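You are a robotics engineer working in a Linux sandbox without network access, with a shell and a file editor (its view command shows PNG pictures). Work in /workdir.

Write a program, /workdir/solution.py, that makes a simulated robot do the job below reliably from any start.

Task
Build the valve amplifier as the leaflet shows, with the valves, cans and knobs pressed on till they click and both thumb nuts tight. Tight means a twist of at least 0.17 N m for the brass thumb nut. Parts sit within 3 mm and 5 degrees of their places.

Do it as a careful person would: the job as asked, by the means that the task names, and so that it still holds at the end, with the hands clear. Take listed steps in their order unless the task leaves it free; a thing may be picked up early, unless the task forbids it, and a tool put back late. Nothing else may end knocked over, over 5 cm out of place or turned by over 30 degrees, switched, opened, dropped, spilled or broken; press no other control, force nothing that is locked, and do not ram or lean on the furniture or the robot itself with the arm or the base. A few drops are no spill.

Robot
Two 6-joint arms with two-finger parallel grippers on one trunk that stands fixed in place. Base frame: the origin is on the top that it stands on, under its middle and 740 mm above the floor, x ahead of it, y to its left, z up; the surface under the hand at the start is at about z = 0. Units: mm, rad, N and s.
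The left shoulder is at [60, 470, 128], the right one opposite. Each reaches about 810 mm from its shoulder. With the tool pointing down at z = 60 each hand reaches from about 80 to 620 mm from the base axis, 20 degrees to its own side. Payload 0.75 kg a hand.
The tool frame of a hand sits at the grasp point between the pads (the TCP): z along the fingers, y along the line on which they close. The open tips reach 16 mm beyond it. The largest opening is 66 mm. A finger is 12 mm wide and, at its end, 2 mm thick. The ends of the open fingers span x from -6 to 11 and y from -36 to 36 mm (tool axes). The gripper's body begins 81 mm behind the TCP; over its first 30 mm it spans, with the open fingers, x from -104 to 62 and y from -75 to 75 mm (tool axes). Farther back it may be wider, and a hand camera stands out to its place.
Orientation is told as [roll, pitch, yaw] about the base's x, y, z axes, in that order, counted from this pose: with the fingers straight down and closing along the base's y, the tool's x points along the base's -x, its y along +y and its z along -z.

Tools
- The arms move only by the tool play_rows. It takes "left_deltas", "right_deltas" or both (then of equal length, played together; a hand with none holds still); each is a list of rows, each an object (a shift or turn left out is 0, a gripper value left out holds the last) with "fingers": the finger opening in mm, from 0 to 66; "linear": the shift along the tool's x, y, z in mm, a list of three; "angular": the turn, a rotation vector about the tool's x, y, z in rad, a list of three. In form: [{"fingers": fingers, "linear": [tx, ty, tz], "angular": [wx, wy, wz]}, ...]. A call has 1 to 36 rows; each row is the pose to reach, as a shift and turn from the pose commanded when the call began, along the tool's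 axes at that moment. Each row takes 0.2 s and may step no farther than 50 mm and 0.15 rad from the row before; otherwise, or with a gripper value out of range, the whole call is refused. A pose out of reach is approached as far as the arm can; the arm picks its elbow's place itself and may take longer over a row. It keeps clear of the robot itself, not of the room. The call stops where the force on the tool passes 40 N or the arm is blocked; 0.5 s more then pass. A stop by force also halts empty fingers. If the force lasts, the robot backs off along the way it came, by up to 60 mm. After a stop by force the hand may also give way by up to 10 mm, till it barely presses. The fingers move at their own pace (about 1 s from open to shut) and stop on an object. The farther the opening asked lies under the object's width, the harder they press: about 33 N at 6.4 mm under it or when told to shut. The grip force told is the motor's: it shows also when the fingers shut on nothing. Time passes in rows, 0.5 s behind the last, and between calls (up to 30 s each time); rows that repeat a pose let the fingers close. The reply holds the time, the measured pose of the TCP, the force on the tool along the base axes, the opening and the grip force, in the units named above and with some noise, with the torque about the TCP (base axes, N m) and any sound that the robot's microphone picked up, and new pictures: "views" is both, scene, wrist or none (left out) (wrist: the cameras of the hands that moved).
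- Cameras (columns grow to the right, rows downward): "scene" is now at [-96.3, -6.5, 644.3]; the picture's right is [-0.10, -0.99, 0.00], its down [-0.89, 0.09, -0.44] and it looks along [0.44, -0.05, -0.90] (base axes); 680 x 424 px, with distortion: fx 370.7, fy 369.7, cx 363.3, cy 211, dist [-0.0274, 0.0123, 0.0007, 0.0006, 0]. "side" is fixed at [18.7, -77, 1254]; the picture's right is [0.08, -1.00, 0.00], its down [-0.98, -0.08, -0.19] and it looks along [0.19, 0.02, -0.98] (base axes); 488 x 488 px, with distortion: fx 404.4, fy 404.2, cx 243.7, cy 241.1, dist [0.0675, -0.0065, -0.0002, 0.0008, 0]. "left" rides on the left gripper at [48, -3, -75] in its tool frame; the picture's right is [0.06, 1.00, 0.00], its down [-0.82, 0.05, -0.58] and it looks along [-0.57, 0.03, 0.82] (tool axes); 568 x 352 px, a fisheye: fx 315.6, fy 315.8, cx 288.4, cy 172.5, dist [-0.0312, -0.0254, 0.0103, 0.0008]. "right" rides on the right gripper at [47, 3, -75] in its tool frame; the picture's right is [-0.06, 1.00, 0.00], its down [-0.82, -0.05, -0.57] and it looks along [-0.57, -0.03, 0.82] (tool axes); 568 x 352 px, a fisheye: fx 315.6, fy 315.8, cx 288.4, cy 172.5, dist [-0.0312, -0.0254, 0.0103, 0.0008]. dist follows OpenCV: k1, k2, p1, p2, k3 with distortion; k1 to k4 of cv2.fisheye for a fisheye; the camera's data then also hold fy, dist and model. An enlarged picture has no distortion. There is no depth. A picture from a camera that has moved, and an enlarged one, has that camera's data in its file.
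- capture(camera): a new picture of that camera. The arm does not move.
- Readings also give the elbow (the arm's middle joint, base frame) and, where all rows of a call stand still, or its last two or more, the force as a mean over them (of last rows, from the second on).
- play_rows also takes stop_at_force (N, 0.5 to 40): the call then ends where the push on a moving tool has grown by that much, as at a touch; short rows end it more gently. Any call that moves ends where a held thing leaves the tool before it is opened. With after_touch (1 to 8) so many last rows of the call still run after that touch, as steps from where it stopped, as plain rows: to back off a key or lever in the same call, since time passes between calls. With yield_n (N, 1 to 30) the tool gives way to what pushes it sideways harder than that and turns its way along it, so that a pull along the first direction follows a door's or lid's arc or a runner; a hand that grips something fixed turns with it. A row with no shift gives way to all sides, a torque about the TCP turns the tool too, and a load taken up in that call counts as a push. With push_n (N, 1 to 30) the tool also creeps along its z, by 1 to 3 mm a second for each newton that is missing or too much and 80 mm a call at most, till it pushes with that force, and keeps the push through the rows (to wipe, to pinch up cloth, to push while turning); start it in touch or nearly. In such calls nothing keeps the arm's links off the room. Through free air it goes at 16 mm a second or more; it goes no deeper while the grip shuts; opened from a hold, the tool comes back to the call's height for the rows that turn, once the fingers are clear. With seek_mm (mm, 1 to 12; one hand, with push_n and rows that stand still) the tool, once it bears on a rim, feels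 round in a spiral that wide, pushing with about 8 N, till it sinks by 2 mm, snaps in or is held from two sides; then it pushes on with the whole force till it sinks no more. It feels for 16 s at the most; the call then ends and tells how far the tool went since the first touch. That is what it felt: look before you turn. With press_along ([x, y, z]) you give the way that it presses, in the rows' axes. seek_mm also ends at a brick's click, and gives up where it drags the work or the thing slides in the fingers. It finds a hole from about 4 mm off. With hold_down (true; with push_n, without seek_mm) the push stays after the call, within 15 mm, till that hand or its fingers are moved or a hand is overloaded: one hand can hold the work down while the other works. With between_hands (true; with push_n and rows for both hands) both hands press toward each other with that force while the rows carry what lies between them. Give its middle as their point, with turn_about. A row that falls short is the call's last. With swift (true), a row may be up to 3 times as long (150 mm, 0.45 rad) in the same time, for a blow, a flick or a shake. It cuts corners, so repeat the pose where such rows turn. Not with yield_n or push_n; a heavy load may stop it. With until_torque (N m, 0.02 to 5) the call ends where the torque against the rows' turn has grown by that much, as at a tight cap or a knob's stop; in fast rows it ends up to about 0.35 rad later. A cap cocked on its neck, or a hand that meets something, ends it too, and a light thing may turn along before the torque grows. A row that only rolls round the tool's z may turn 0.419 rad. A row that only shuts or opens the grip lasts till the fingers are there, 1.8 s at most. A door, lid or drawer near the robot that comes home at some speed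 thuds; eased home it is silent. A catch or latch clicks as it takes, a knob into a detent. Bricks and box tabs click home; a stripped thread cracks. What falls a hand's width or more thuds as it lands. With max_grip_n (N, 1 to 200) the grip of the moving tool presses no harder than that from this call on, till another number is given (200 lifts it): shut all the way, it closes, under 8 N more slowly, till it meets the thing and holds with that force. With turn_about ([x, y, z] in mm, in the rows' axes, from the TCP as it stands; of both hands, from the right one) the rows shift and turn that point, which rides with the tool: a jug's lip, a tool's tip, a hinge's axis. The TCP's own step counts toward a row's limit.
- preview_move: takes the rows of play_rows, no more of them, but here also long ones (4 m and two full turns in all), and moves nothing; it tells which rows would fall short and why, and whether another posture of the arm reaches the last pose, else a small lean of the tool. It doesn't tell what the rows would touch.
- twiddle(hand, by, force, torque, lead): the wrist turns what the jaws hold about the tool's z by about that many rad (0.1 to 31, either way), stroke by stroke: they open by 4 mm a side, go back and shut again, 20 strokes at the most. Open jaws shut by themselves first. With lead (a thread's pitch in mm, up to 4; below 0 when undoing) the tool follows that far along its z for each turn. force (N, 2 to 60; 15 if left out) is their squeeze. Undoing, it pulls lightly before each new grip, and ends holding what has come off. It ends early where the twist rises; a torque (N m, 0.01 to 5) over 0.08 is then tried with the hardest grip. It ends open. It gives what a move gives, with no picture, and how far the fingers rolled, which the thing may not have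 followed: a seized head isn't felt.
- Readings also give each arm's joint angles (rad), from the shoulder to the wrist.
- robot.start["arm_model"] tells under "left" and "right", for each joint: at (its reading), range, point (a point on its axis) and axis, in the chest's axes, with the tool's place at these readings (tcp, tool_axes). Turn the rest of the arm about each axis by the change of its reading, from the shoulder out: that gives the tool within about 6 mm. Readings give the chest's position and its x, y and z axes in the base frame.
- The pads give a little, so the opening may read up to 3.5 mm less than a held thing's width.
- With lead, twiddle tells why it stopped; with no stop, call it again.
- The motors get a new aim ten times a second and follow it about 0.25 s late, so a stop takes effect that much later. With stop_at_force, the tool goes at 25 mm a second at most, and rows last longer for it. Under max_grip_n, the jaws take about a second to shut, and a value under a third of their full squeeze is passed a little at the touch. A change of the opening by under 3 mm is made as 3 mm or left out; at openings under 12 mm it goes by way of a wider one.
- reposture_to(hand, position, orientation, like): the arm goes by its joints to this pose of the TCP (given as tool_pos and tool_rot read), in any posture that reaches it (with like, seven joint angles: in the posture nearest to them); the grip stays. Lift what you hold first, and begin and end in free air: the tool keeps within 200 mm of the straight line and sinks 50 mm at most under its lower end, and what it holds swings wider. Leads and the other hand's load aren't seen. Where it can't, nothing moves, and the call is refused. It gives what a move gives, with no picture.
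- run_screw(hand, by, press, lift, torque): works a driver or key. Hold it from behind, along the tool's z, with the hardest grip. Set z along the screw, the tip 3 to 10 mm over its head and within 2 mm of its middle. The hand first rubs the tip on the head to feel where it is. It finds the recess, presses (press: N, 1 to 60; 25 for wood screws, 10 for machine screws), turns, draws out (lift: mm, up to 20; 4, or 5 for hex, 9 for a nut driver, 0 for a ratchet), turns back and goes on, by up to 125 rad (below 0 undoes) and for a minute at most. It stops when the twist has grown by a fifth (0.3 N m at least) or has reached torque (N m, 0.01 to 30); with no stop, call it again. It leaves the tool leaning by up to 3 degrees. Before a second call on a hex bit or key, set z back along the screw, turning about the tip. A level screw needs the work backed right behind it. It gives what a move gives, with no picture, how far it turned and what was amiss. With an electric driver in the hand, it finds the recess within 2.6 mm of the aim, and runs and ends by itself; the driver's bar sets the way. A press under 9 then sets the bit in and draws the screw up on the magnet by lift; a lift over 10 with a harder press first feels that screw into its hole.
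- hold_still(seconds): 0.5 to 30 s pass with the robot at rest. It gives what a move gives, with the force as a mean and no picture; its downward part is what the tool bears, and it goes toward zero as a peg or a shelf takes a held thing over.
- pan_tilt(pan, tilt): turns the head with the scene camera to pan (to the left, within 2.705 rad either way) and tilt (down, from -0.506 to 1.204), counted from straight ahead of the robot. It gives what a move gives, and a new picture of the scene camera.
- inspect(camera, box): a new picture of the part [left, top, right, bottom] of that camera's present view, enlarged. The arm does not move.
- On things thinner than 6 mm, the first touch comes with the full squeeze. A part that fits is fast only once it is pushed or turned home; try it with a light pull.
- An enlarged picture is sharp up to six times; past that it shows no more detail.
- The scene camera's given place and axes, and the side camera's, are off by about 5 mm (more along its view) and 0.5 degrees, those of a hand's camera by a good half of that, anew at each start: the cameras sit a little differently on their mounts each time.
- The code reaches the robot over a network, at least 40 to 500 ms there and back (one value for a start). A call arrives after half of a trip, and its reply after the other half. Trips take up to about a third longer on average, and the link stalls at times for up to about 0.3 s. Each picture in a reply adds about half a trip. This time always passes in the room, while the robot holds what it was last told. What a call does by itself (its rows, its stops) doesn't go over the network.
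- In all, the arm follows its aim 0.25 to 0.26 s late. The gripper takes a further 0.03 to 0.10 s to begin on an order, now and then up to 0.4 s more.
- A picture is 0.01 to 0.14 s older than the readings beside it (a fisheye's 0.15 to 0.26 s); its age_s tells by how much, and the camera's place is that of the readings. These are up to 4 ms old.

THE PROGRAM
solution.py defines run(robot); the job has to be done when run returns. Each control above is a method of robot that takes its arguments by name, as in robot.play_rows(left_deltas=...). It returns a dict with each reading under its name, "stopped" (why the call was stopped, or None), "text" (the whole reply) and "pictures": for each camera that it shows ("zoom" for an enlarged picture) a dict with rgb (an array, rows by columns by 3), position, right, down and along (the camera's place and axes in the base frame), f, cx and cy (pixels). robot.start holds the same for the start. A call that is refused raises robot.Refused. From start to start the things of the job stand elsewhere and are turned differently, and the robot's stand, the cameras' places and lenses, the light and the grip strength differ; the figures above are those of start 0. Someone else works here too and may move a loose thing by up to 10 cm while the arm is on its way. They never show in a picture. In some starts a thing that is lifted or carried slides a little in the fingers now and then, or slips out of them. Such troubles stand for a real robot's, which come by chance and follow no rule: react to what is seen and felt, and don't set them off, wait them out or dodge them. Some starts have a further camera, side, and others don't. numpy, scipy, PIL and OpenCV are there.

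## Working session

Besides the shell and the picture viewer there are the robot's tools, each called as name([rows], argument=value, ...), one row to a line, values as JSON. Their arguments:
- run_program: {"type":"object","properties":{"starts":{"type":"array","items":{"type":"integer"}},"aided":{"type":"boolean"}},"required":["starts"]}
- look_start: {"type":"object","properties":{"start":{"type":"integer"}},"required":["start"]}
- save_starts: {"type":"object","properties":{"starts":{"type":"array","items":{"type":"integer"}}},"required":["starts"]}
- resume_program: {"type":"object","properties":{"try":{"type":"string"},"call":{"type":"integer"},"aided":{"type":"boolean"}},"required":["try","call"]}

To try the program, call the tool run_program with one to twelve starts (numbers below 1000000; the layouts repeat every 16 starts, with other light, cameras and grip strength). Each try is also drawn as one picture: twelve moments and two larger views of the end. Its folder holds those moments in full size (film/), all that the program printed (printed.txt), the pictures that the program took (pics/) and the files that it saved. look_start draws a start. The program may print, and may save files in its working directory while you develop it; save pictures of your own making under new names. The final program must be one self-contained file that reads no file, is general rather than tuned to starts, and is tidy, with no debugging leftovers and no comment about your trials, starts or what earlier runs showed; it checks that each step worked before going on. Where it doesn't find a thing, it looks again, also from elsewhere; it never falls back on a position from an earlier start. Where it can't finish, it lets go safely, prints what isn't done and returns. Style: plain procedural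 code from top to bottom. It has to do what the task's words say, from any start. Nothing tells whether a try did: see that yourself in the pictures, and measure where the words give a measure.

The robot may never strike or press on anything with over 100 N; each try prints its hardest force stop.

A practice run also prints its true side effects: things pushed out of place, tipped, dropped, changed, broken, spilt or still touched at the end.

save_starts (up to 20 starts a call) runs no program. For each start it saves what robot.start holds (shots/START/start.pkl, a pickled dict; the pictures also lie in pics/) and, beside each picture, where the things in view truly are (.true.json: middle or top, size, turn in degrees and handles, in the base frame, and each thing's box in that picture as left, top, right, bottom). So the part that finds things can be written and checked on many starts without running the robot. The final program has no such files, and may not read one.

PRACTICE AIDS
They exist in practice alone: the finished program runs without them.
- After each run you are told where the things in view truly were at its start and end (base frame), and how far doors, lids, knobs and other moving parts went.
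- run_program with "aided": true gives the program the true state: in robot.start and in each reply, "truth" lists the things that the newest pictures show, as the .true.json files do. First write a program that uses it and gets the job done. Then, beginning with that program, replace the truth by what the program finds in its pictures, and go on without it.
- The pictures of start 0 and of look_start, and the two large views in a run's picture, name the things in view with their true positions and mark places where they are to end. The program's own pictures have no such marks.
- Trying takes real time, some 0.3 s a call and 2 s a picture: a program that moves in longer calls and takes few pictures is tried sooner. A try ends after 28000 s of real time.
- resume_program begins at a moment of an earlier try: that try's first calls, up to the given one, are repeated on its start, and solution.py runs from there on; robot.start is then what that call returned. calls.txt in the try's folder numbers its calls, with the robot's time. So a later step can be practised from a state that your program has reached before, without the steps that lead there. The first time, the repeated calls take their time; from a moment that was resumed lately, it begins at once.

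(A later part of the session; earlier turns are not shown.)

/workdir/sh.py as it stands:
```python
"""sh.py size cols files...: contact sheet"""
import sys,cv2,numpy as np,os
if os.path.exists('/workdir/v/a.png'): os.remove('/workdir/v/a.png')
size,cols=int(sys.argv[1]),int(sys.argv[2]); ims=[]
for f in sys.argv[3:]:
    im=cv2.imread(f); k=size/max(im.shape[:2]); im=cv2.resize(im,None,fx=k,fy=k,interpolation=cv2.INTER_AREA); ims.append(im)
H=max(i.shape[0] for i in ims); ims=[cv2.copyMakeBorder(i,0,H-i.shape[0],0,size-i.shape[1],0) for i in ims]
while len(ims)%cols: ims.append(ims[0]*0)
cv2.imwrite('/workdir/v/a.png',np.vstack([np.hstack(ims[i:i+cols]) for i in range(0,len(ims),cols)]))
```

```bash
cd /workdir && cat > rep.sh <<'E'
#!/bin/bash
# rep.sh RUN : troubles of every start
for d in runs/$1_*; do echo "== $d"; grep -h "TROUBLE\|END\|CRASH" $d/log.txt | cut -c1-130 | awk '{k=$0; sub(/^\[[^]]*\]/,"",k); if(k!=p) print; p=k}'; grep -h "heard: [^s]\|left the tool\|40 N\|blocked\|out of reach\|REFUSED" $d/acts.txt | sed 's/ p=.*stop=/ /; s/play_rows//; s/_deltas//' | cut -c1-${2:-210}; done
E
cat > lg.sh <<'E'
#!/bin/bash
# lg.sh RUN START from to [filter]
awk -v a=$3 -v b=$4 '{ if (match($0,/^\[[0-9]+ /)) n=substr($0,2,RLENGTH-2)+0; if (n>=a && n<=b) print }' runs/$1_start$2/log.txt | grep -v "${5:-settle\|snapshot}" | cut -c1-${6:-200} | sed 's/  */ /g'
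E
chmod +x rep.sh lg.sh; ./rep.sh 024; grep -A14 CRASH runs/024_start5/log.txt | cut -c1-150
```

```text
== runs/024_start0
[991 1960s] END 18 real 1458.27 cpu 150.64
== runs/024_start1
[137 253s] TROUBLE rectifier valve the left hand has no room to look at the part
[633 1291s] TROUBLE valve shield the valve shield does not go into its seat
[1079 2191s] END 18 real 1747.20 cpu 196.53
1072  {'right': 10, 'push_n': 28, 'press_along': [-0.182471280359608, -0.013468340986011695, 0.9831189325992101]} t=2181.3 stopped in row 9 (right hand): the force on the tool passed its limit at 40 heard: snap
1073  {'right': 8, 'push_n': 1.5, 'press_along': [-0.17896576314732424, -0.023551154998166606, 0.9835733824780681]} t=2183.6 None stops so far: 1, the hardest at 40 N
1074  {'right': 1, 'fingers': 37.8} t=2184.8 None stops so far: 1, the hardest at 40 N
1075  {'right': 5} t=2186.5 None stops so far: 1, the hardest at 40 N
1077 reposture_to {'hand': 'right'} t=2187.9 None stops so far: 1, the hardest at 40 N
1078  {'right': 12} t=2191.3 None stops so far: 1, the hardest at 40 N
== runs/024_start2
[410 862s] TROUBLE power valve the power valve is not where it was seen
[439 930s] TROUBLE power valve the fingers met something before they were round the power valve
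[587 1267s] TROUBLE input valve the fingers met something before they were round the input valve
[740 1594s] TROUBLE valve shield the valve shield has been moved
[858 1837s] TROUBLE valve guard no valve guard was found
[903 1837s] END 13 real 1365.72 cpu 286.48
== runs/024_start3
[140 261s] TROUBLE rectifier valve the rectifier valve is not where it was seen
[169 332s] TROUBLE rectifier valve the fingers met something before they were round the rectifier valve
[251 523s] TROUBLE rectifier valve the rectifier valve cannot be made out in the right hand
[261 530s] TROUBLE rectifier valve there is no free place to put the rectifier valve down
[279 530s] TROUBLE clearing the hands there is no free place to put the rectifier valve down
[297 530s] END 2 real 560.61 cpu 148.94
== runs/024_start4
[973 1797s] END 18 real 1424.52 cpu 155.31
== runs/024_start5
[111 223s] TROUBLE output transformer the output transformer has been moved
[193 395s] CRASH d, pose) - RUN_UP, **options)
[193 395s] END 3 real 382.01 cpu 78.11
== runs/024_start6
[119 188s] TROUBLE output transformer the hand was stopped on its way
[445 762s] TROUBLE power valve the power valve is not where it was seen
[621 1119s] TROUBLE input valve the hand was stopped on its way
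[640 1154s] TROUBLE input valve the input valve is not where it was seen
[715 1289s] END 8 real 1121.68 cpu 269.44
119  {'right': 23} t=188.3 stopped in row 4 (right hand): the held thing left the tool; the commanded  
621  {'right': 15} t=1119.0 stopped in row 15 (right hand): the held thing left the tool; the commanded 
== runs/024_start7
[122 239s] TROUBLE output transformer the hand was stopped on its way
[141 292s] TROUBLE output transformer the output transformer is not where it was seen
[216 507s] END 1 real 547.74 cpu 183.93
122  {'right': 23} t=239.4 stopped in row 5 (right hand): the held thing left the tool; the commanded  heard: thud
[193 395s] CRASH d, pose) - RUN_UP, **options)
    ~~~~~~^^^^^^^^^^^^^^^^^^^^^^^^^^^^^^^^^^^^^^^^^^^^^^^^^^
  File "/workdir/amp.py", line 776, in travel
    if not follow(hand, [*way, goal], **options):
           ~~~~~~^^^^^^^^^^^^^^^^^^^^^^^^^^^^^^^
  File "/workdir/amp.py", line 234, in follow
    moves = to_vector(inverse(fine[:-1]) @ fine[1:])
  File "/workdir/amp.py", line 60, in to_vector
    return np.concatenate([pose[..., :3, 3], Rotation.from_matrix(pose[..., :3, :3]).as_rotvec()], -1)
                                             ~~~~~~~~~~~~~~~~~~~~^^^^^^^^^^^^^^^^^^^
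  File "scipy/spatial/transform/_rotation.pyx", line 1159, in scipy.spatial.transform._rotation.Rotation.from_matrix
    u, s, vh = gufunc(a, signature=signature)
               ~~~~~~^^^^^^^^^^^^^^^^^^^^^^^^
```

```bash
cd /workdir && for s in 0 1 4; do echo "== $s"; grep -h "seated\|tighten" runs/024_start$s/log.txt | sed 's/  */ /g; s/^\[[0-9 s]*\]//' | cut -c1-130; done; ./lg.sh 024 0 935 991
```

```text
== 0
 seated output transformer [0.49 0.5 ] [-0.78 0.52 0.55 0.01 0.01 0. ] [0.5, 0.5, 0.29, 0.13] 0
 seated output transformer [0.42 0.53] [-0.13 0.49 1.48 0.01 0.02 0. ] [0.47, 0.48, 0.48, 0.11] 0
 seated rectifier valve [0.33 0.47] [ 0.26 0.03 0.53 0. -0. 0.01] [0.4, 0.35, 0.24, 0.23] 1
 seated capacitor can [0.48 0.49] [ 0.12 -0.01 0.09 -0. -0. 0. ] [0.49, 0.49, 0.15, 0.13] 1
 seated capacitor can [0.5 0.53] [ 0.19 -0.2 0.65 0. 0. 0.01] [0.52, 0.51, 0.16, 0.13] 1
 seated power valve [0.35 0.42] [ 0.08 -0.04 -0.3 0. -0.01 -0. ] [0.38, 0.25, 0.25, 0.2] 1
 seated power valve [0.35 0.45] [-0.02 -0.03 -0.63 -0. -0. 0.01] [0.4, 0.36, 0.21, 0.22] 1
 seated input valve [0.34 0.44] [-0.02 0.16 -0.09 -0. -0. 0.01] [0.39, 0.29, 0.21, 0.24] 1
 seated input valve [0.38 0.42] [ 0.12 0.1 -0.36 -0. -0.01 -0.01] [0.4, 0.36, 0.21, 0.23] 1
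 seated valve shield [0.39 0.57] [-0.56 0.42 0.12 0. 0. -0. ] [0.48, 0.48, 0.14, 0.12] 0
 seated valve shield [0.54 0.63] [ 0.1 -1.01 0.49 0. 0. 0.01] [0.59, 0.59, 0.12, 0.1] 0
 seated guard spacer [0.46 0.23] [-0.47 -0.6 0.05 0.01 0. -0. ] [0.35, 0.32, 0.12, 0.12] 0
 seated guard spacer [0.43 0.5 ] [ 0.41 0.22 2.02 0. 0. -0. ] [0.46, 0.46, 0.44, 0.13] 0
 seated valve guard [0.52 0.71] [-0.31 -0.81 0.24 -0.02 0.02 0. ] [0.61, 0.61, 0.32, 0.26] 0
 tighten 0.26 [0.23 0.22 0.26 0.29] 23.30
 seated thumb nut [0.48 0.59] [-0.4 -0.14 -0.55 -0. -0. 0. ] [0.53, 0.54, 0.16, 0.09] 0
 tighten 0.26 [0.18 0.21 0.24 0.22 0.32] 23.70
 seated thumb nut [0.61 0.63] [ 0.19 -0.12 0.39 0. 0. -0. ] [0.62, 0.62, 0.37, 0.18] 0
 seated knob [0.55 0.57] [ 0.73 -0. 1.87 0.01 -0.02 0. ] [0.56, 0.56, 0.56, 0.15] 1
 seated knob [0.58 0.5 ] [ 0.38 0.17 1.38 0.01 -0.01 0.01] [0.54, 0.54, 0.53, 0.17] 1
== 1
 seated output transformer [0.54 0.54] [-0.21 0.33 0.11 0. -0. -0. ] [0.54, 0.54, 0.33, 0.15] 0
 seated output transformer [0.54 0.53] [ 0.2 0.24 0.2 0. -0. -0. ] [0.53, 0.53, 0.29, 0.18] 0
 seated rectifier valve [0.13 0.09] [ 1.32 -0.81 11.02 -0.01 -0. 0. ] [0.1, 0.08, 0.11, 0.11] 0
 seated capacitor can [0.45 0.51] [-0.04 -0.01 0.03 0. 0. 0. ] [0.48, 0.48, 0.16, 0.13] 1
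 seated capacitor can [0.44 0.45] [-0.14 0.17 -0.31 -0. 0.01 0.01] [0.44, 0.44, 0.16, 0.16] 1
 seated power valve [0.37 0.41] [-0.05 0.18 -0.53 -0. -0. 0. ] [0.39, 0.33, 0.2, 0.19] 1
 seated power valve [0.36 0.42] [-0.01 0.13 -0.39 -0. 0. -0. ] [0.39, 0.27, 0.21, 0.2] 1
 seated input valve [0.31 0.38] [ 0.42 0.13 -0.55 -0.01 -0. -0. ] [0.35, 0.25, 0.2, 0.17] 1
 seated input valve [0.15 0.23] [-0.78 -0.36 2.72 0.01 -0.02 -0. ] [0.19, 0.16, 0.1, 0.12] 0
 seated valve shield [0.64 0.52] [-1.03 0.04 0.42 0. -0. 0.01] [0.58, 0.58, 0.17, 0.12] 0
 seated valve shield [0.52 0.57] [ 1.07 0.37 -0.62 0. -0. 0.01] [0.54, 0.54, 0.18, 0.12] 0
 seated guard spacer [0.44 0.32] [-0.48 -0.08 0.41 0. -0.01 0. ] [0.38, 0.38, 0.16, 0.12] 0
 seated guard spacer [0.47 0.46] [-0.3 -0.6 0.27 0. -0. -0. ] [0.46, 0.46, 0.18, 0.13] 0
 seated valve guard [0.53 0.63] [ 0.72 -0.6 -0.39 0.01 0. 0. ] [0.58, 0.34, 0.23, 0.2] 0
 tighten 0.26 [0.19 0.22 0.19 0.16 0.15 0.09 0.03 0.03 0.13 0.21 0.27 0.29] 23.20
 seated thumb nut [0.53 0.51] [ 0.17 0.04 -0.46 -0.01 0.01 -0. ] [0.52, 0.52, 0.16, 0.13] 0
 tighten 0.27 [0.16 0.17 0.2 0.22 0.24 0.26 0.3 ] 23.20
 seated thumb nut [0.54 0.59] [-0.03 -0.72 0.31 -0.01 -0. -0. ] [0.56, 0.56, 0.31, 0.09] 0
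 seated knob [0.54 0.39] [-0.36 -0. 0.99 -0.01 0.01 0.01] [0.47, 0.46, 0.45, 0.15] 1
 seated knob [0.54 0.43] [ 0.01 0.27 0.39 -0.02 -0. 0.01] [0.49, 0.48, 0.46, 0.14] 1
== 4
 seated output transformer [0.46 0.48] [ 0.17 0.4 2.16 0.01 -0.01 0. ] [0.47, 0.47, 0.41, 0.16] 0
 seated output transformer [0.42 0.49] [ 1.53 0.55 1.49 0.02 -0.01 -0. ] [0.45, 0.44, 0.44, 0.13] 0
 seated rectifier valve [0.27 0.47] [-0.18 0.21 -0.26 0. -0. 0.01] [0.37, 0.36, 0.21, 0.18] 1
 seated capacitor can [0.3 0.47] [ 0.8 -0.44 1.83 0.01 0. -0. ] [0.38, 0.38, 0.14, 0.1] 1
 seated capacitor can [0.33 0.52] [ 0.54 -0.52 1.99 0.01 0. 0. ] [0.43, 0.42, 0.13, 0.1] 1
 seated power valve [0.32 0.4 ] [-0.22 -0.14 -0.51 0. -0. 0. ] [0.36, 0.24, 0.21, 0.16] 1
 seated power valve [0.35 0.42] [ 0.12 -0.23 0.83 0. 0. 0. ] [0.39, 0.37, 0.19, 0.19] 1
 seated input valve [0.33 0.4 ] [ 0.15 0.13 0.1 0. -0. 0. ] [0.36, 0.33, 0.17, 0.19] 1
 seated input valve [0.37 0.39] [ 0.12 0.18 -0.02 0. -0. -0.01] [0.38, 0.37, 0.18, 0.18] 1
 seated valve shield [0.54 0.53] [ 0.36 0.44 1.21 0. 0. -0. ] [0.53, 0.53, 0.14, 0.11] 0
 seated valve shield [0.38 0.53] [-0.27 0.62 1.17 0.01 0.01 -0. ] [0.45, 0.45, 0.19, 0.1] 0
 seated guard spacer [0.37 0.12] [ 0.5 -0.75 2.15 0.01 0.01 -0. ] [0.22, 0.24, 0.1, 0.1] 0
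 seated guard spacer [0.42 0.5 ] [-0.25 0.58 -0.16 0. 0. -0. ] [0.46, 0.46, 0.3, 0.12] 0
 seated valve guard [0.5 0.69] [-0.27 -0.82 0.03 0.01 0. 0. ] [0.59, 0.59, 0.27, 0.17] 0
 tighten 0.28 [0.11 0.21 0.23 0.23 0.26 0.27 0.3 ] 23.40
 seated thumb nut [0.41 0.45] [ 1.07 -0.85 1.64 -0. -0. -0. ] [0.43, 0.43, 0.12, 0.16] 0
 tighten 0.28 [0.13 0.15 0.23 0.26 0.27 0.31] 23.40
 seated thumb nut [0.6 0.59] [ 0.46 -0.33 0.87 -0. 0. 0. ] [0.59, 0.59, 0.49, 0.16] 0
 seated knob [0.53 0.45] [ 1.14 -0.14 3.03 0.02 -0.01 0.01] [0.49, 0.49, 0.49, 0.1] 1
 seated knob [0.52 0.55] [ 1.02 -0.07 1.97 0. -0.02 -0. ] [0.54, 0.53, 0.53, 0.17] 1
[935 1864s] closed right 26.60 [-0.1 -0.7 19.08 -0. -0. 0.01]
[937 1866s] held right [0.69] [ 0.44 1.43 -2.67 0. 0.03 -0. ] [0.69, 0.69, 0.69, 0.69]
[937 1866s] turn 0.76 -10.64 0.75 [ 1.04 0.42 1.53 -0.05 1.18 -0.22]
[937 1866s] travel right [291.47 -82.24 94.42] ways 7 lack 0 [22.26 13.9 ]
[940 1871s] held right [0.58 0. ] [ 0.08 -0.26 0.56 0. 0. -0. ] [0.29, 0.29, 0.29, 0.29]
[945 1881s] lowered [-0.53 0.82 10.76] stopped in row 2 ( [-0.6, 0.6, -0.6]
[946 1883s] pushed 8 {} 0.00 [-0. 0.87 1.8 ] None [-1.6, -1.5, 15.7] 26.60 0
[947 1886s] pushed 28 {} 0.00 [ 2.25 0.83 -2.73] None [-6.8, -8.2, 32.3] 25.20 1
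[948 1888s] pushed 1.50 {} 0.00 [ 2.11 0.87 -2.92] None [-0.3, 0.0, 5.8] 25.20 1
[952 1893s] travel right [ 232.93 -468.8 306.01] ways 7 lack 0 [11.47 54. ]
[954 1898s] seated knob [0.55 0.57] [ 0.73 -0. 1.87 0.01 -0.02 0. ] [0.56, 0.56, 0.56, 0.15] 1
[954 1898s] ===== 17 knob
[954 1898s] grip right to fit it [ 0. 0. 19. 0. -0. 0.] room 29.97 17.00 17.00 cost 0.00 reach 0.63 0
[954 1898s] travel right [ 536.59 -477.05 118.26] ways 1 lack 0 [54. 37.98]
[957 1903s] travel right [ 466.8 -478.11 99.71] ways 1 lack 0 [37.98 53.07]
[960 1908s] examined knob 0.45 [ 526.75 -475.9 9.01] [-1.52 1.53 0.01] [0. 0. 1.]
[962 1908s] grip right to fit it [ 0. 0. 19. 0. -0. 0.] room 29.68 6.78 25.05 cost 0.00 reach 0.63 410
[962 1908s] travel right [ 529.67 -481.51 77.83] ways 1 lack 0 [53.07 36.25]
[968 1919s] last look 0.57 [0.05 0.08 0.02]
[971 1924s] descended [-0.27 -0.3 0.08] [ 6.58 2.72 -8.06] None
[972 1925s] closed right 26.60 [ 0.12 0.41 18.51 -0.01 -0. 0.01]
[974 1927s] held right [0.69] [ 0.99 0.58 -2.42 -0. 0.01 -0. ] [0.69, 0.69, 0.69, 0.69]
[974 1927s] turn 0.39 -5.32 0.82 [ 1.24 0.3 1.74 -0.05 1.12 -0.53]
[974 1927s] travel right [191.35 -85.36 94.11] ways 9 lack 0 [22.72 18.51]
[977 1933s] held right [0.59 0.2 ] [-0.31 -0.88 1.05 0. -0. 0. ] [0.4, 0.43, 0.43, 0.42]
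[982 1944s] lowered [-0.31 1.13 10.64] stopped in row 2 ( [-0.6, -0.5, -1.3]
[983 1946s] pushed 8 {} 0.00 [0.24 0.6 0.67] None [-2.2, -1.1, 17.8] 26.60 1
[984 1949s] pushed 28 {} 0.00 [ 2.13 0.51 -2.98] None [-6.3, -9.1, 35.8] 25.50 1
[985 1952s] pushed 1.50 {} 0.00 [ 2.07 0.53 -3.08] None [-1.5, -0.4, 6.8] 25.20 1
[989 1956s] travel right [ 232.93 -468.8 306.01] ways 5 lack 0 [19.23 54. ]
[991 1960s] seated knob [0.58 0.5 ] [ 0.38 0.17 1.38 0.01 -0.01 0.01] [0.54, 0.54, 0.53, 0.17] 1
[991 1960s] END 18 real 1458.27 cpu 150.64
```

View /workdir/runs/024_start1/film.png

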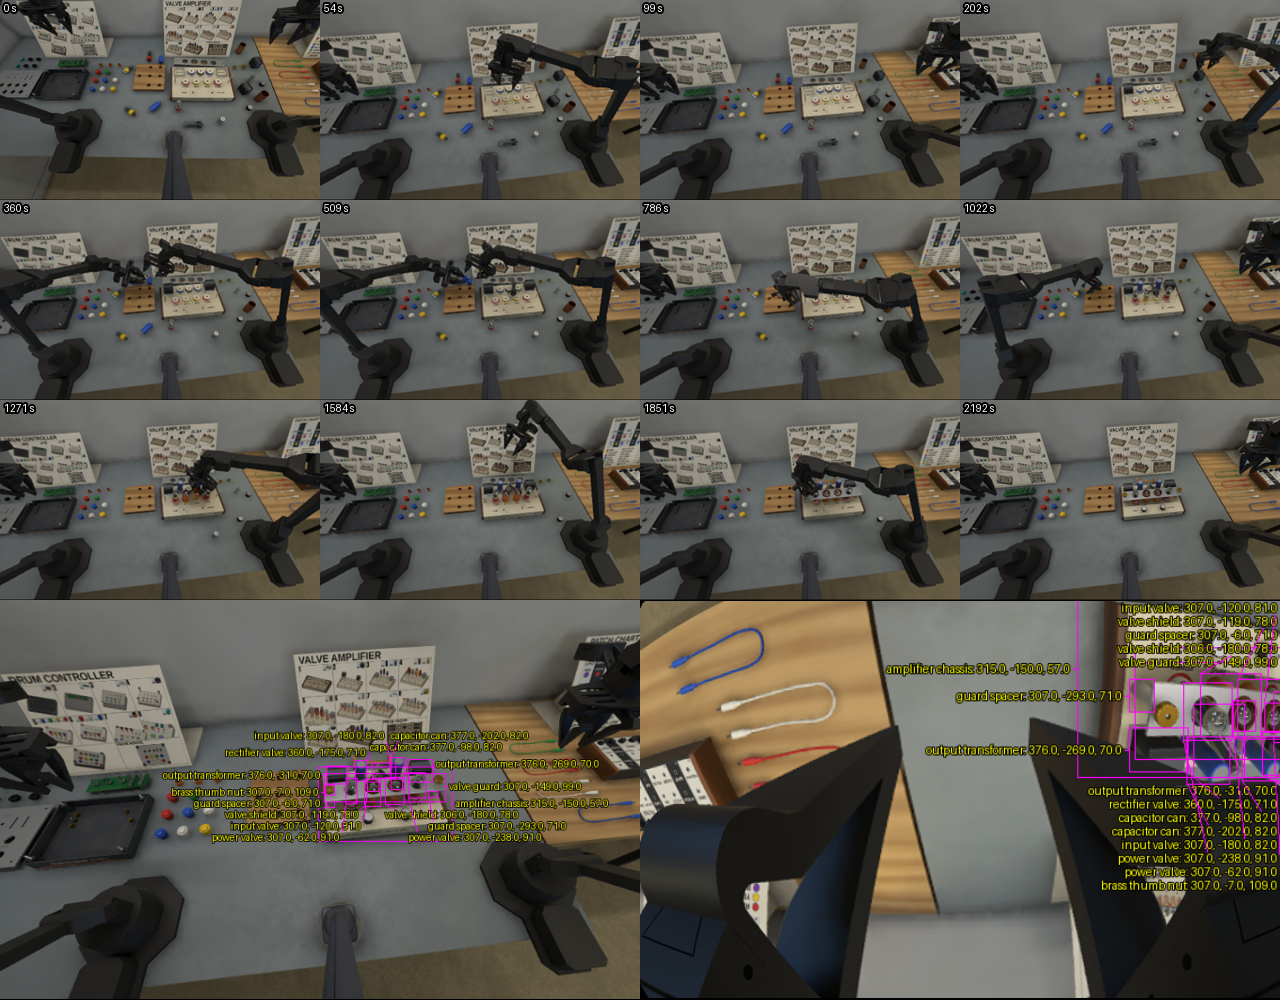

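```bash
cd /workdir && ./lg.sh 024 1 130 215 "settle\|snapshot\|travel" 170; python3 sh.py 240 6 $(ls runs/024_start1/seen/*.jpg | awk -F/ '{n=substr($4,1,4)+0; if(n>=150&&n<=215)print}' | head -18)
```

```text
[134 244s] seated output transformer [0.54 0.53] [ 0.2 0.24 0.2 0. -0. -0. ] [0.53, 0.53, 0.29, 0.18] 0
[134 244s] ===== 2 rectifier valve
[134 244s] grip left to hand it over [-6. 0.01 46. -2.22 0. 2.22] room 32.80 17.00 17.00 cost 2.31 reach 0.26 0
[134 244s] grip right to move it [-10. 0.02 21. -0. -1.57 -0. ] room 22.04 17.00 17.00 cost 23.06 reach 0.58 0
[137 253s] TROUBLE rectifier valve the left hand has no room to look at the part
[149 262s] survey [('rectifier valve', [79.0, -107.0, 16.0], 0.51), ('capacitor can', [176.0, 85.0, 15.0], 0.59), ('capacitor can', [487.0, 75.0, 15.0], 0.47), ('power va
[149 262s] grip left to hand it over [-10. 0.03 46. -2.22 0. 2.22] room 33.62 17.00 17.00 cost 2.30 reach 0.25 0
[149 262s] grip right to move it [-10. 0.03 21. -0. -1.57 -0. ] room 21.98 17.00 17.00 cost 23.05 reach 0.59 0
[155 305s] examined rectifier valve 0.45 [ 78.9 -106.69 14.56] [ 0.37 -0.14 -1.33] [-0.02 1. -0.01]
[157 305s] grip left to hand it over [-5.98 0.51 41. -2.18 0.09 2.18] room 36.06 17.00 17.00 cost 2.13 reach 0.24 0
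[163 324s] last look 0.44 [ 0.26 -0.01 0.34]
[166 329s] descended [1.41 0.64 1.5 ] [ 3.05 6.6 -2.69] None
[167 330s] closed left 28.90 [-43.34 1.14 0.55 -2.19 -0.09 2.17]
[169 332s] held left [0.45] [ 0.42 -0.08 -1.17 -0. 0.01 0. ] [0.45, 0.46, 0.45, 0.41]
[169 332s] meeting 591 [416.51 94.56 121.64] [-0.03 -0.79 -0.62] [ 0.26 0.59 -0.77] gap 14.18 room 54.00 0.47 1.22
[174 347s] held left [0.44] [ 0.35 -2.29 0.47 -0. 0.01 0. ] [0.44, 0.44, 0.44, 0.43]
[180 360s] right sees 0.21 [ 0.09 -1.64 0.53 0. 0. 0. ]
[186 372s] reached [-1.25 -1.98 -0.52] [ 3.35 -1.34 -1.34] None
[187 373s] closed right 29.30 [ 2.3 1.12 87.48 0. 0. 1.57]
[191 381s] held right [0.27] [ 7.25 -0.65 4.05 0. -0.12 0. ] [0.22, 0.21, 0.27, 0.18]
[191 381s] turn 54.00 15.00 0.56 [0.73 0.4 1.33 0.1 1.48 0.86]
[194 385s] held right [0.28 0.25] [-1.13 -0.16 2.08 -0. 0.01 -0. ] [0.27, 0.28, 0.3, 0.29]
[199 396s] lowered [ 1.31 -1.6 12.27] stopped in row 2 ( [-2.1, -3.2, -1.9]
[200 398s] pushed 8 {} 0.00 [-0.89 0.89 11.47] None [-1.2, -1.9, 1.6] 29.30 0
[201 411s] pushed 8 {'seek_mm': 3} 0.00 [ 6.28 3.87 -1.23] stopped in row 8 ( [0.9, 0.8, 3.2] 29.30 0
[202 414s] pushed 28 {} 0.00 [ 4.39 6.56 -27.86] None [0.2, 1.2, 3.9] 28.90 0
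[203 416s] pushed 1.50 {} 0.00 [ 4.36 6.06 -28.44] None [-1.2, -1.4, 3.2] 28.90 0
[213 437s] pushed 30 {} 0.00 [ 374.78 -157.67 81.14] None [-0.1, 0.7, 2.0] 12.20 0
[214 440s] pushed 1.50 {} 0.00 [ 374.99 -157.47 75.35] None [0.1, 0.3, 10.1] 11.80 0
```

View /workdir/v/a.png

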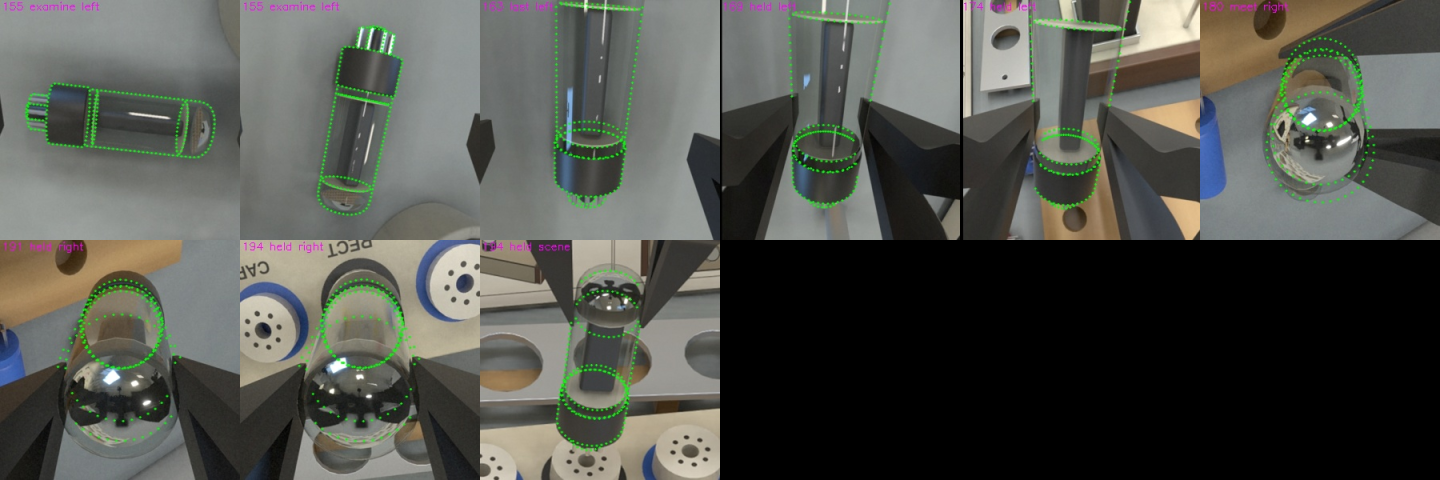

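```bash
cd /workdir && wc -l src/*.py && cat src/10*.py src/20*.py src/30*.py
```

```text
   26 src/10_head.py
   83 src/20_geometry.py
  169 src/30_arm.py
   92 src/40_camera.py
  102 src/44_shapes.py
  148 src/46_fit.py
  170 src/48_world.py
  157 src/50_calibrate.py
  139 src/55_find.py
  356 src/60_pick.py
  172 src/70_seat.py
   77 src/90_run.py
 1691 total
"""Builds the valve amplifier with two soft arms.

The cameras and both arms are first calibrated against the dots on the chassis. Then each part
is found, picked, measured in the hand, put in its place and checked, in the leaflet's order.

Lengths are in mm and angles in rad. A pose is a 4 x 4 matrix. A part's own frame has its origin
in the middle of its lower end and z pointing up along it.
"""
import itertools
from types import SimpleNamespace as Record

import cv2
import numpy as np
from scipy import ndimage
from scipy.optimize import least_squares
from scipy.spatial import cKDTree
from scipy.spatial.transform import Rotation

# All that the program has found out so far; run() fills it.
S = Record()


class Trouble(Exception):
    """An attempt that did not work; the text says why."""


# ---------------------------------------------------------------- geometry

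X, Y, Z = range(3)


def shift(x=0.0, y=0.0, z=0.0):
    offset = np.stack(np.broadcast_arrays(x, y, z), -1)
    pose = np.tile(np.eye(4), offset.shape[:-1] + (1, 1))
    pose[..., :3, 3] = offset
    return pose


def turn(axis, angle):
    i, j = (axis + 1) % 3, (axis + 2) % 3
    pose = np.tile(np.eye(4), np.shape(angle) + (1, 1))
    pose[..., i, i] = pose[..., j, j] = np.cos(angle)
    pose[..., j, i] = np.sin(angle)
    pose[..., i, j] = -np.sin(angle)
    return pose


def frame(axes, origin):
    pose = np.eye(4)
    pose[:3, :3], pose[:3, 3] = axes, origin
    return pose


def from_vector(v):
    """The pose for a shift (first three numbers) and a rotation vector (last three)."""
    return frame(cv2.Rodrigues(np.array(v[3:], float))[0], v[:3])


def to_vector(pose):
    return np.concatenate([pose[..., :3, 3], Rotation.from_matrix(pose[..., :3, :3]).as_rotvec()], -1)


def inverse(pose):
    return np.linalg.inv(pose)


def apply(pose, points):
    """Points given in the frame of a pose (or of several), in the outer frame."""
    points = np.asarray(points, float)
    origin = pose[..., :3, 3] if points.ndim == 1 else pose[..., None, :3, 3]
    return points @ np.swapaxes(pose[..., :3, :3], -1, -2) + origin


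def length(v):
    return np.linalg.norm(v, axis=-1)


def unit(v):
    return v / np.maximum(length(v), 1e-9)[..., None]


def wrap(angle):
    return (angle + np.pi) % (2 * np.pi) - np.pi


def heading(v):
    return np.arctan2(v[..., 1], v[..., 0])


def circle(radius, z, angles):
    return np.stack(np.broadcast_arrays(radius * np.cos(angles), radius * np.sin(angles), z), -1)


def around(count):
    return np.arange(count) * 2 * np.pi / count


def grid(low, high, step, z=0.0):
    steps = np.broadcast_to(step, 2)
    x, y = np.meshgrid(*(np.arange(a, b + 1e-6, s) for a, b, s in zip(low, high, steps)), indexing="ij")
    return np.stack([x, y, np.full(x.shape, float(z))], -1)


def between(a, b, shares):
    """Poses on the straight way from a to b."""
    step = to_vector(inverse(a) @ b)
    return np.array([a @ from_vector(step * share) for share in shares])


# ---------------------------------------------------------------- the arms

LEFT, RIGHT = "left", "right"
SHOULDER = {LEFT: (60, 470, 128), RIGHT: (60, -470, 128)}
UPPER_ARM, CRANK, FOREARM, WRIST_TO_TCP = 305.94, 0.1974, 300.0, 199.8
LOWEST = np.array([-2.6, -1.5, 0.42, -2.3, 0.3, -2.98])  # clear of the stops and of singular postures
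HIGHEST = np.array([2.6, 1.17, 2.95, 2.3, 2.14, 2.98])
PARKED = np.array([0.0, -0.6, 1.85, 0.0, 1.85, 0.0])
DOWN = turn(Y, np.pi)
# Friction leaves each joint short of its aim. It lags by USUAL_LAG when it goes the way of the
# sign of DEAD_BAND, as it does on the way down, and by DEAD_BAND less when it goes the other way.
DEAD_BAND = np.array([0.007, 0.028, 0.013, 0.01, -0.01, 0.008])
USUAL_LAG = np.array([0.0035, -0.002, 0.001, 0.005, -0.005, 0.004])
RUN_UP = np.array([0.008, 0.022, 0.012, 0.01, -0.01, 0.008])


def links(hand, q):
    """The frames of the elbow, the wrist and the tool for these joint angles."""
    elbow = shift(*SHOULDER[hand]) @ turn(Z, q[..., 0]) @ turn(Y, q[..., 1] + CRANK) @ shift(z=UPPER_ARM)
    wrist = elbow @ turn(Y, q[..., 2] - CRANK) @ shift(z=FOREARM)
    tool = wrist @ turn(Z, q[..., 3]) @ turn(Y, q[..., 4]) @ turn(Z, q[..., 5]) @ shift(z=WRIST_TO_TCP)
    return elbow, wrist, tool


def solve_joints(hand, pose):
    """Joint angles for a tool pose, elbow up; NaN where it is too far."""
    centre = pose[..., :3, 3] - WRIST_TO_TCP * pose[..., :3, 2] - SHOULDER[hand]
    far = length(centre)
    with np.errstate(invalid="ignore"):
        bend = np.arccos((far ** 2 - UPPER_ARM ** 2 - FOREARM ** 2) / (2 * UPPER_ARM * FOREARM))
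    lean = np.arccos(centre[..., 2] / far) - np.arctan2(FOREARM * np.sin(bend), UPPER_ARM + FOREARM * np.cos(bend))
    rest = turn(Y, -lean - bend) @ turn(Z, -heading(centre)) @ pose
    return np.stack([heading(centre), lean - CRANK, bend + CRANK, np.arctan2(rest[..., 1, 2], rest[..., 0, 2]),
                     np.arccos(np.clip(rest[..., 2, 2], -1, 1)), np.arctan2(rest[..., 2, 1], -rest[..., 2, 0])], -1)


def tool_pose(hand, motors):
    """Where the tool truly is at these motor readings."""
    arm = S.arms[hand]
    return arm.base @ links(hand, motors + arm.offsets)[2]


def motors_for(hand, pose):
    arm = S.arms[hand]
    return wrap(solve_joints(hand, inverse(arm.base) @ pose) - arm.offsets)


def joint_room(motors):
    """How far the nearest joint is from its limit; below zero where the pose is out of reach."""
    return np.nan_to_num(np.minimum(motors - LOWEST, HIGHEST - motors).min(-1), nan=-1.0)


def read_pose(hand):
    axes = Rotation.from_euler("xyz", S.now[hand + "_tool_rot"]).as_matrix()
    return frame(axes @ DOWN[:3, :3], S.now[hand + "_tool_pos"])


def motors_now(hand):
    return solve_joints(hand, read_pose(hand))


def tool_now(hand):
    return tool_pose(hand, motors_now(hand))


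def opening(hand):
    return S.now[hand + "_gripper_width"]


def act(name, **arguments):
    """One call to the robot; keeps its readings."""
    try:
        reply = getattr(S.robot, name)(**arguments)
    except S.robot.Refused as refusal:
        raise Trouble(f"the robot refused a call: {refusal}") from None
    if "left_tool_pos" in reply:
        S.now = reply
    S.clicks += any(sound in line for line in reply["text"].splitlines() if line.startswith("heard") for sound in ("snap", "click"))
    return reply


def rows_to(hand, aims):
    return [{"linear": v[:3].tolist(), "angular": v[3:].tolist()} for v in to_vector(inverse(S.arms[hand].aim) @ aims)]


def play(hand, aims, fingers=None, **options):
    """One call of rows; aims are poses as the motors read them. Tells whether all were played."""
    arm, rows = S.arms[hand], rows_to(hand, aims)
    if fingers is not None:
        rows[0]["fingers"] = float(fingers)
    reply = act("play_rows", **{hand + "_deltas": rows}, **options)
    arm.aim = aims[-1]
    played = not reply["stopped"] and "out of reach" not in reply["text"]
    if not played or "push_n" in options:
        lose_aim(hand)
    return played


def lose_aim(hand):
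    """After a stop or a push the commanded pose is only known to be near the measured one."""
    arm = S.arms[hand]
    arm.goal, arm.backwards, arm.aim_known = motors_now(hand), np.zeros(6), False
    arm.aim = links(hand, arm.goal + arm.lag)[2]


def reset_aim(hand):
    """In free air, command a known pose again."""
    arm = S.arms[hand]
    if not arm.aim_known:
        lose_aim(hand)
        angles = Rotation.from_matrix((arm.aim @ DOWN)[:3, :3]).as_euler("xyz")
        act("reposture_to", hand=hand, position=arm.aim[:3, 3].tolist(), orientation=angles.tolist(),
            like=list(S.now[hand + "_joint angles"]))
        arm.aim_known = True


def follow(hand, waypoints, step=45.0, **options):
    """Go by the joints through these motor angles, about `step` mm a row, making up for friction."""
    arm = S.arms[hand]
    aims, last = [], solve_joints(hand, arm.aim)
    for goal in waypoints:
        arm.backwards = np.where(abs(goal - arm.goal) > 2e-4, (goal - arm.goal) * DEAD_BAND < 0, arm.backwards)
        ends = np.array([arm.goal, goal]) + arm.lag - DEAD_BAND * arm.backwards
        fine = links(hand, np.linspace(*ends, 13))[2]
        moves = to_vector(inverse(fine[:-1]) @ fine[1:])
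        count = int(12 * max(length(moves[:, :3]).max() / step, length(moves[:, 3:]).max() / 0.135)) + 1
        rows = np.linspace(*ends, count + 1)[1:]
        jump = to_vector(inverse(links(hand, last)[2]) @ links(hand, rows[0])[2])
        if length(jump[:3]) > 49 or length(jump[3:]) > 0.145:
            aims.append((last + rows[0]) / 2)
        aims += list(rows)
        arm.goal, last = goal, rows[-1]
    poses = links(hand, np.array(aims))[2]
    return all(play(hand, poses[first:first + 36], **options) for first in range(0, len(poses), 36))


def set_fingers(hand, width, **options):
    return play(hand, S.arms[hand].aim[None], fingers=width, **options)


def tool_goal(hand):
    return tool_pose(hand, S.arms[hand].goal)


def slide(hand, end, step=12.0, **options):
    """Move the tool in a straight line to a pose."""
    way = to_vector(inverse(tool_goal(hand)) @ end)
    count = int(max(length(way[:3]) / step, length(way[3:]) / 0.1)) + 1
    motors = motors_for(hand, between(tool_goal(hand), end, np.linspace(0, 1, count + 1)[1:]))
    if joint_room(motors).min() < -0.12:
        raise Trouble("a straight move is out of reach")
    return follow(hand, [*motors, motors[-1]], **options)


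def settle(hand, pose, within=0.6):
    """Bring the tool exactly to a pose in free air, learning how far each joint lags."""
    arm, goal = S.arms[hand], motors_for(hand, pose)
    if joint_room(goal) < -0.1:
        raise Trouble("the place is out of reach")
    reset_aim(hand)
    for _ in range(4):
        if not follow(hand, goal - np.outer((1, 1, 0.5, 0.15, 0, 0), RUN_UP)):
            raise Trouble("the hand met something on its way")
        note("   settle", hand, tool_now(hand)[:3, 3] - pose[:3, 3], 1000 * (goal - motors_now(hand)))  # dev
        arm.lag = np.clip(arm.lag + 0.8 * (goal - motors_now(hand)), USUAL_LAG - 0.02, USUAL_LAG + 0.02)
        if length(tool_now(hand)[:3, 3] - pose[:3, 3]) < within:
            break
```

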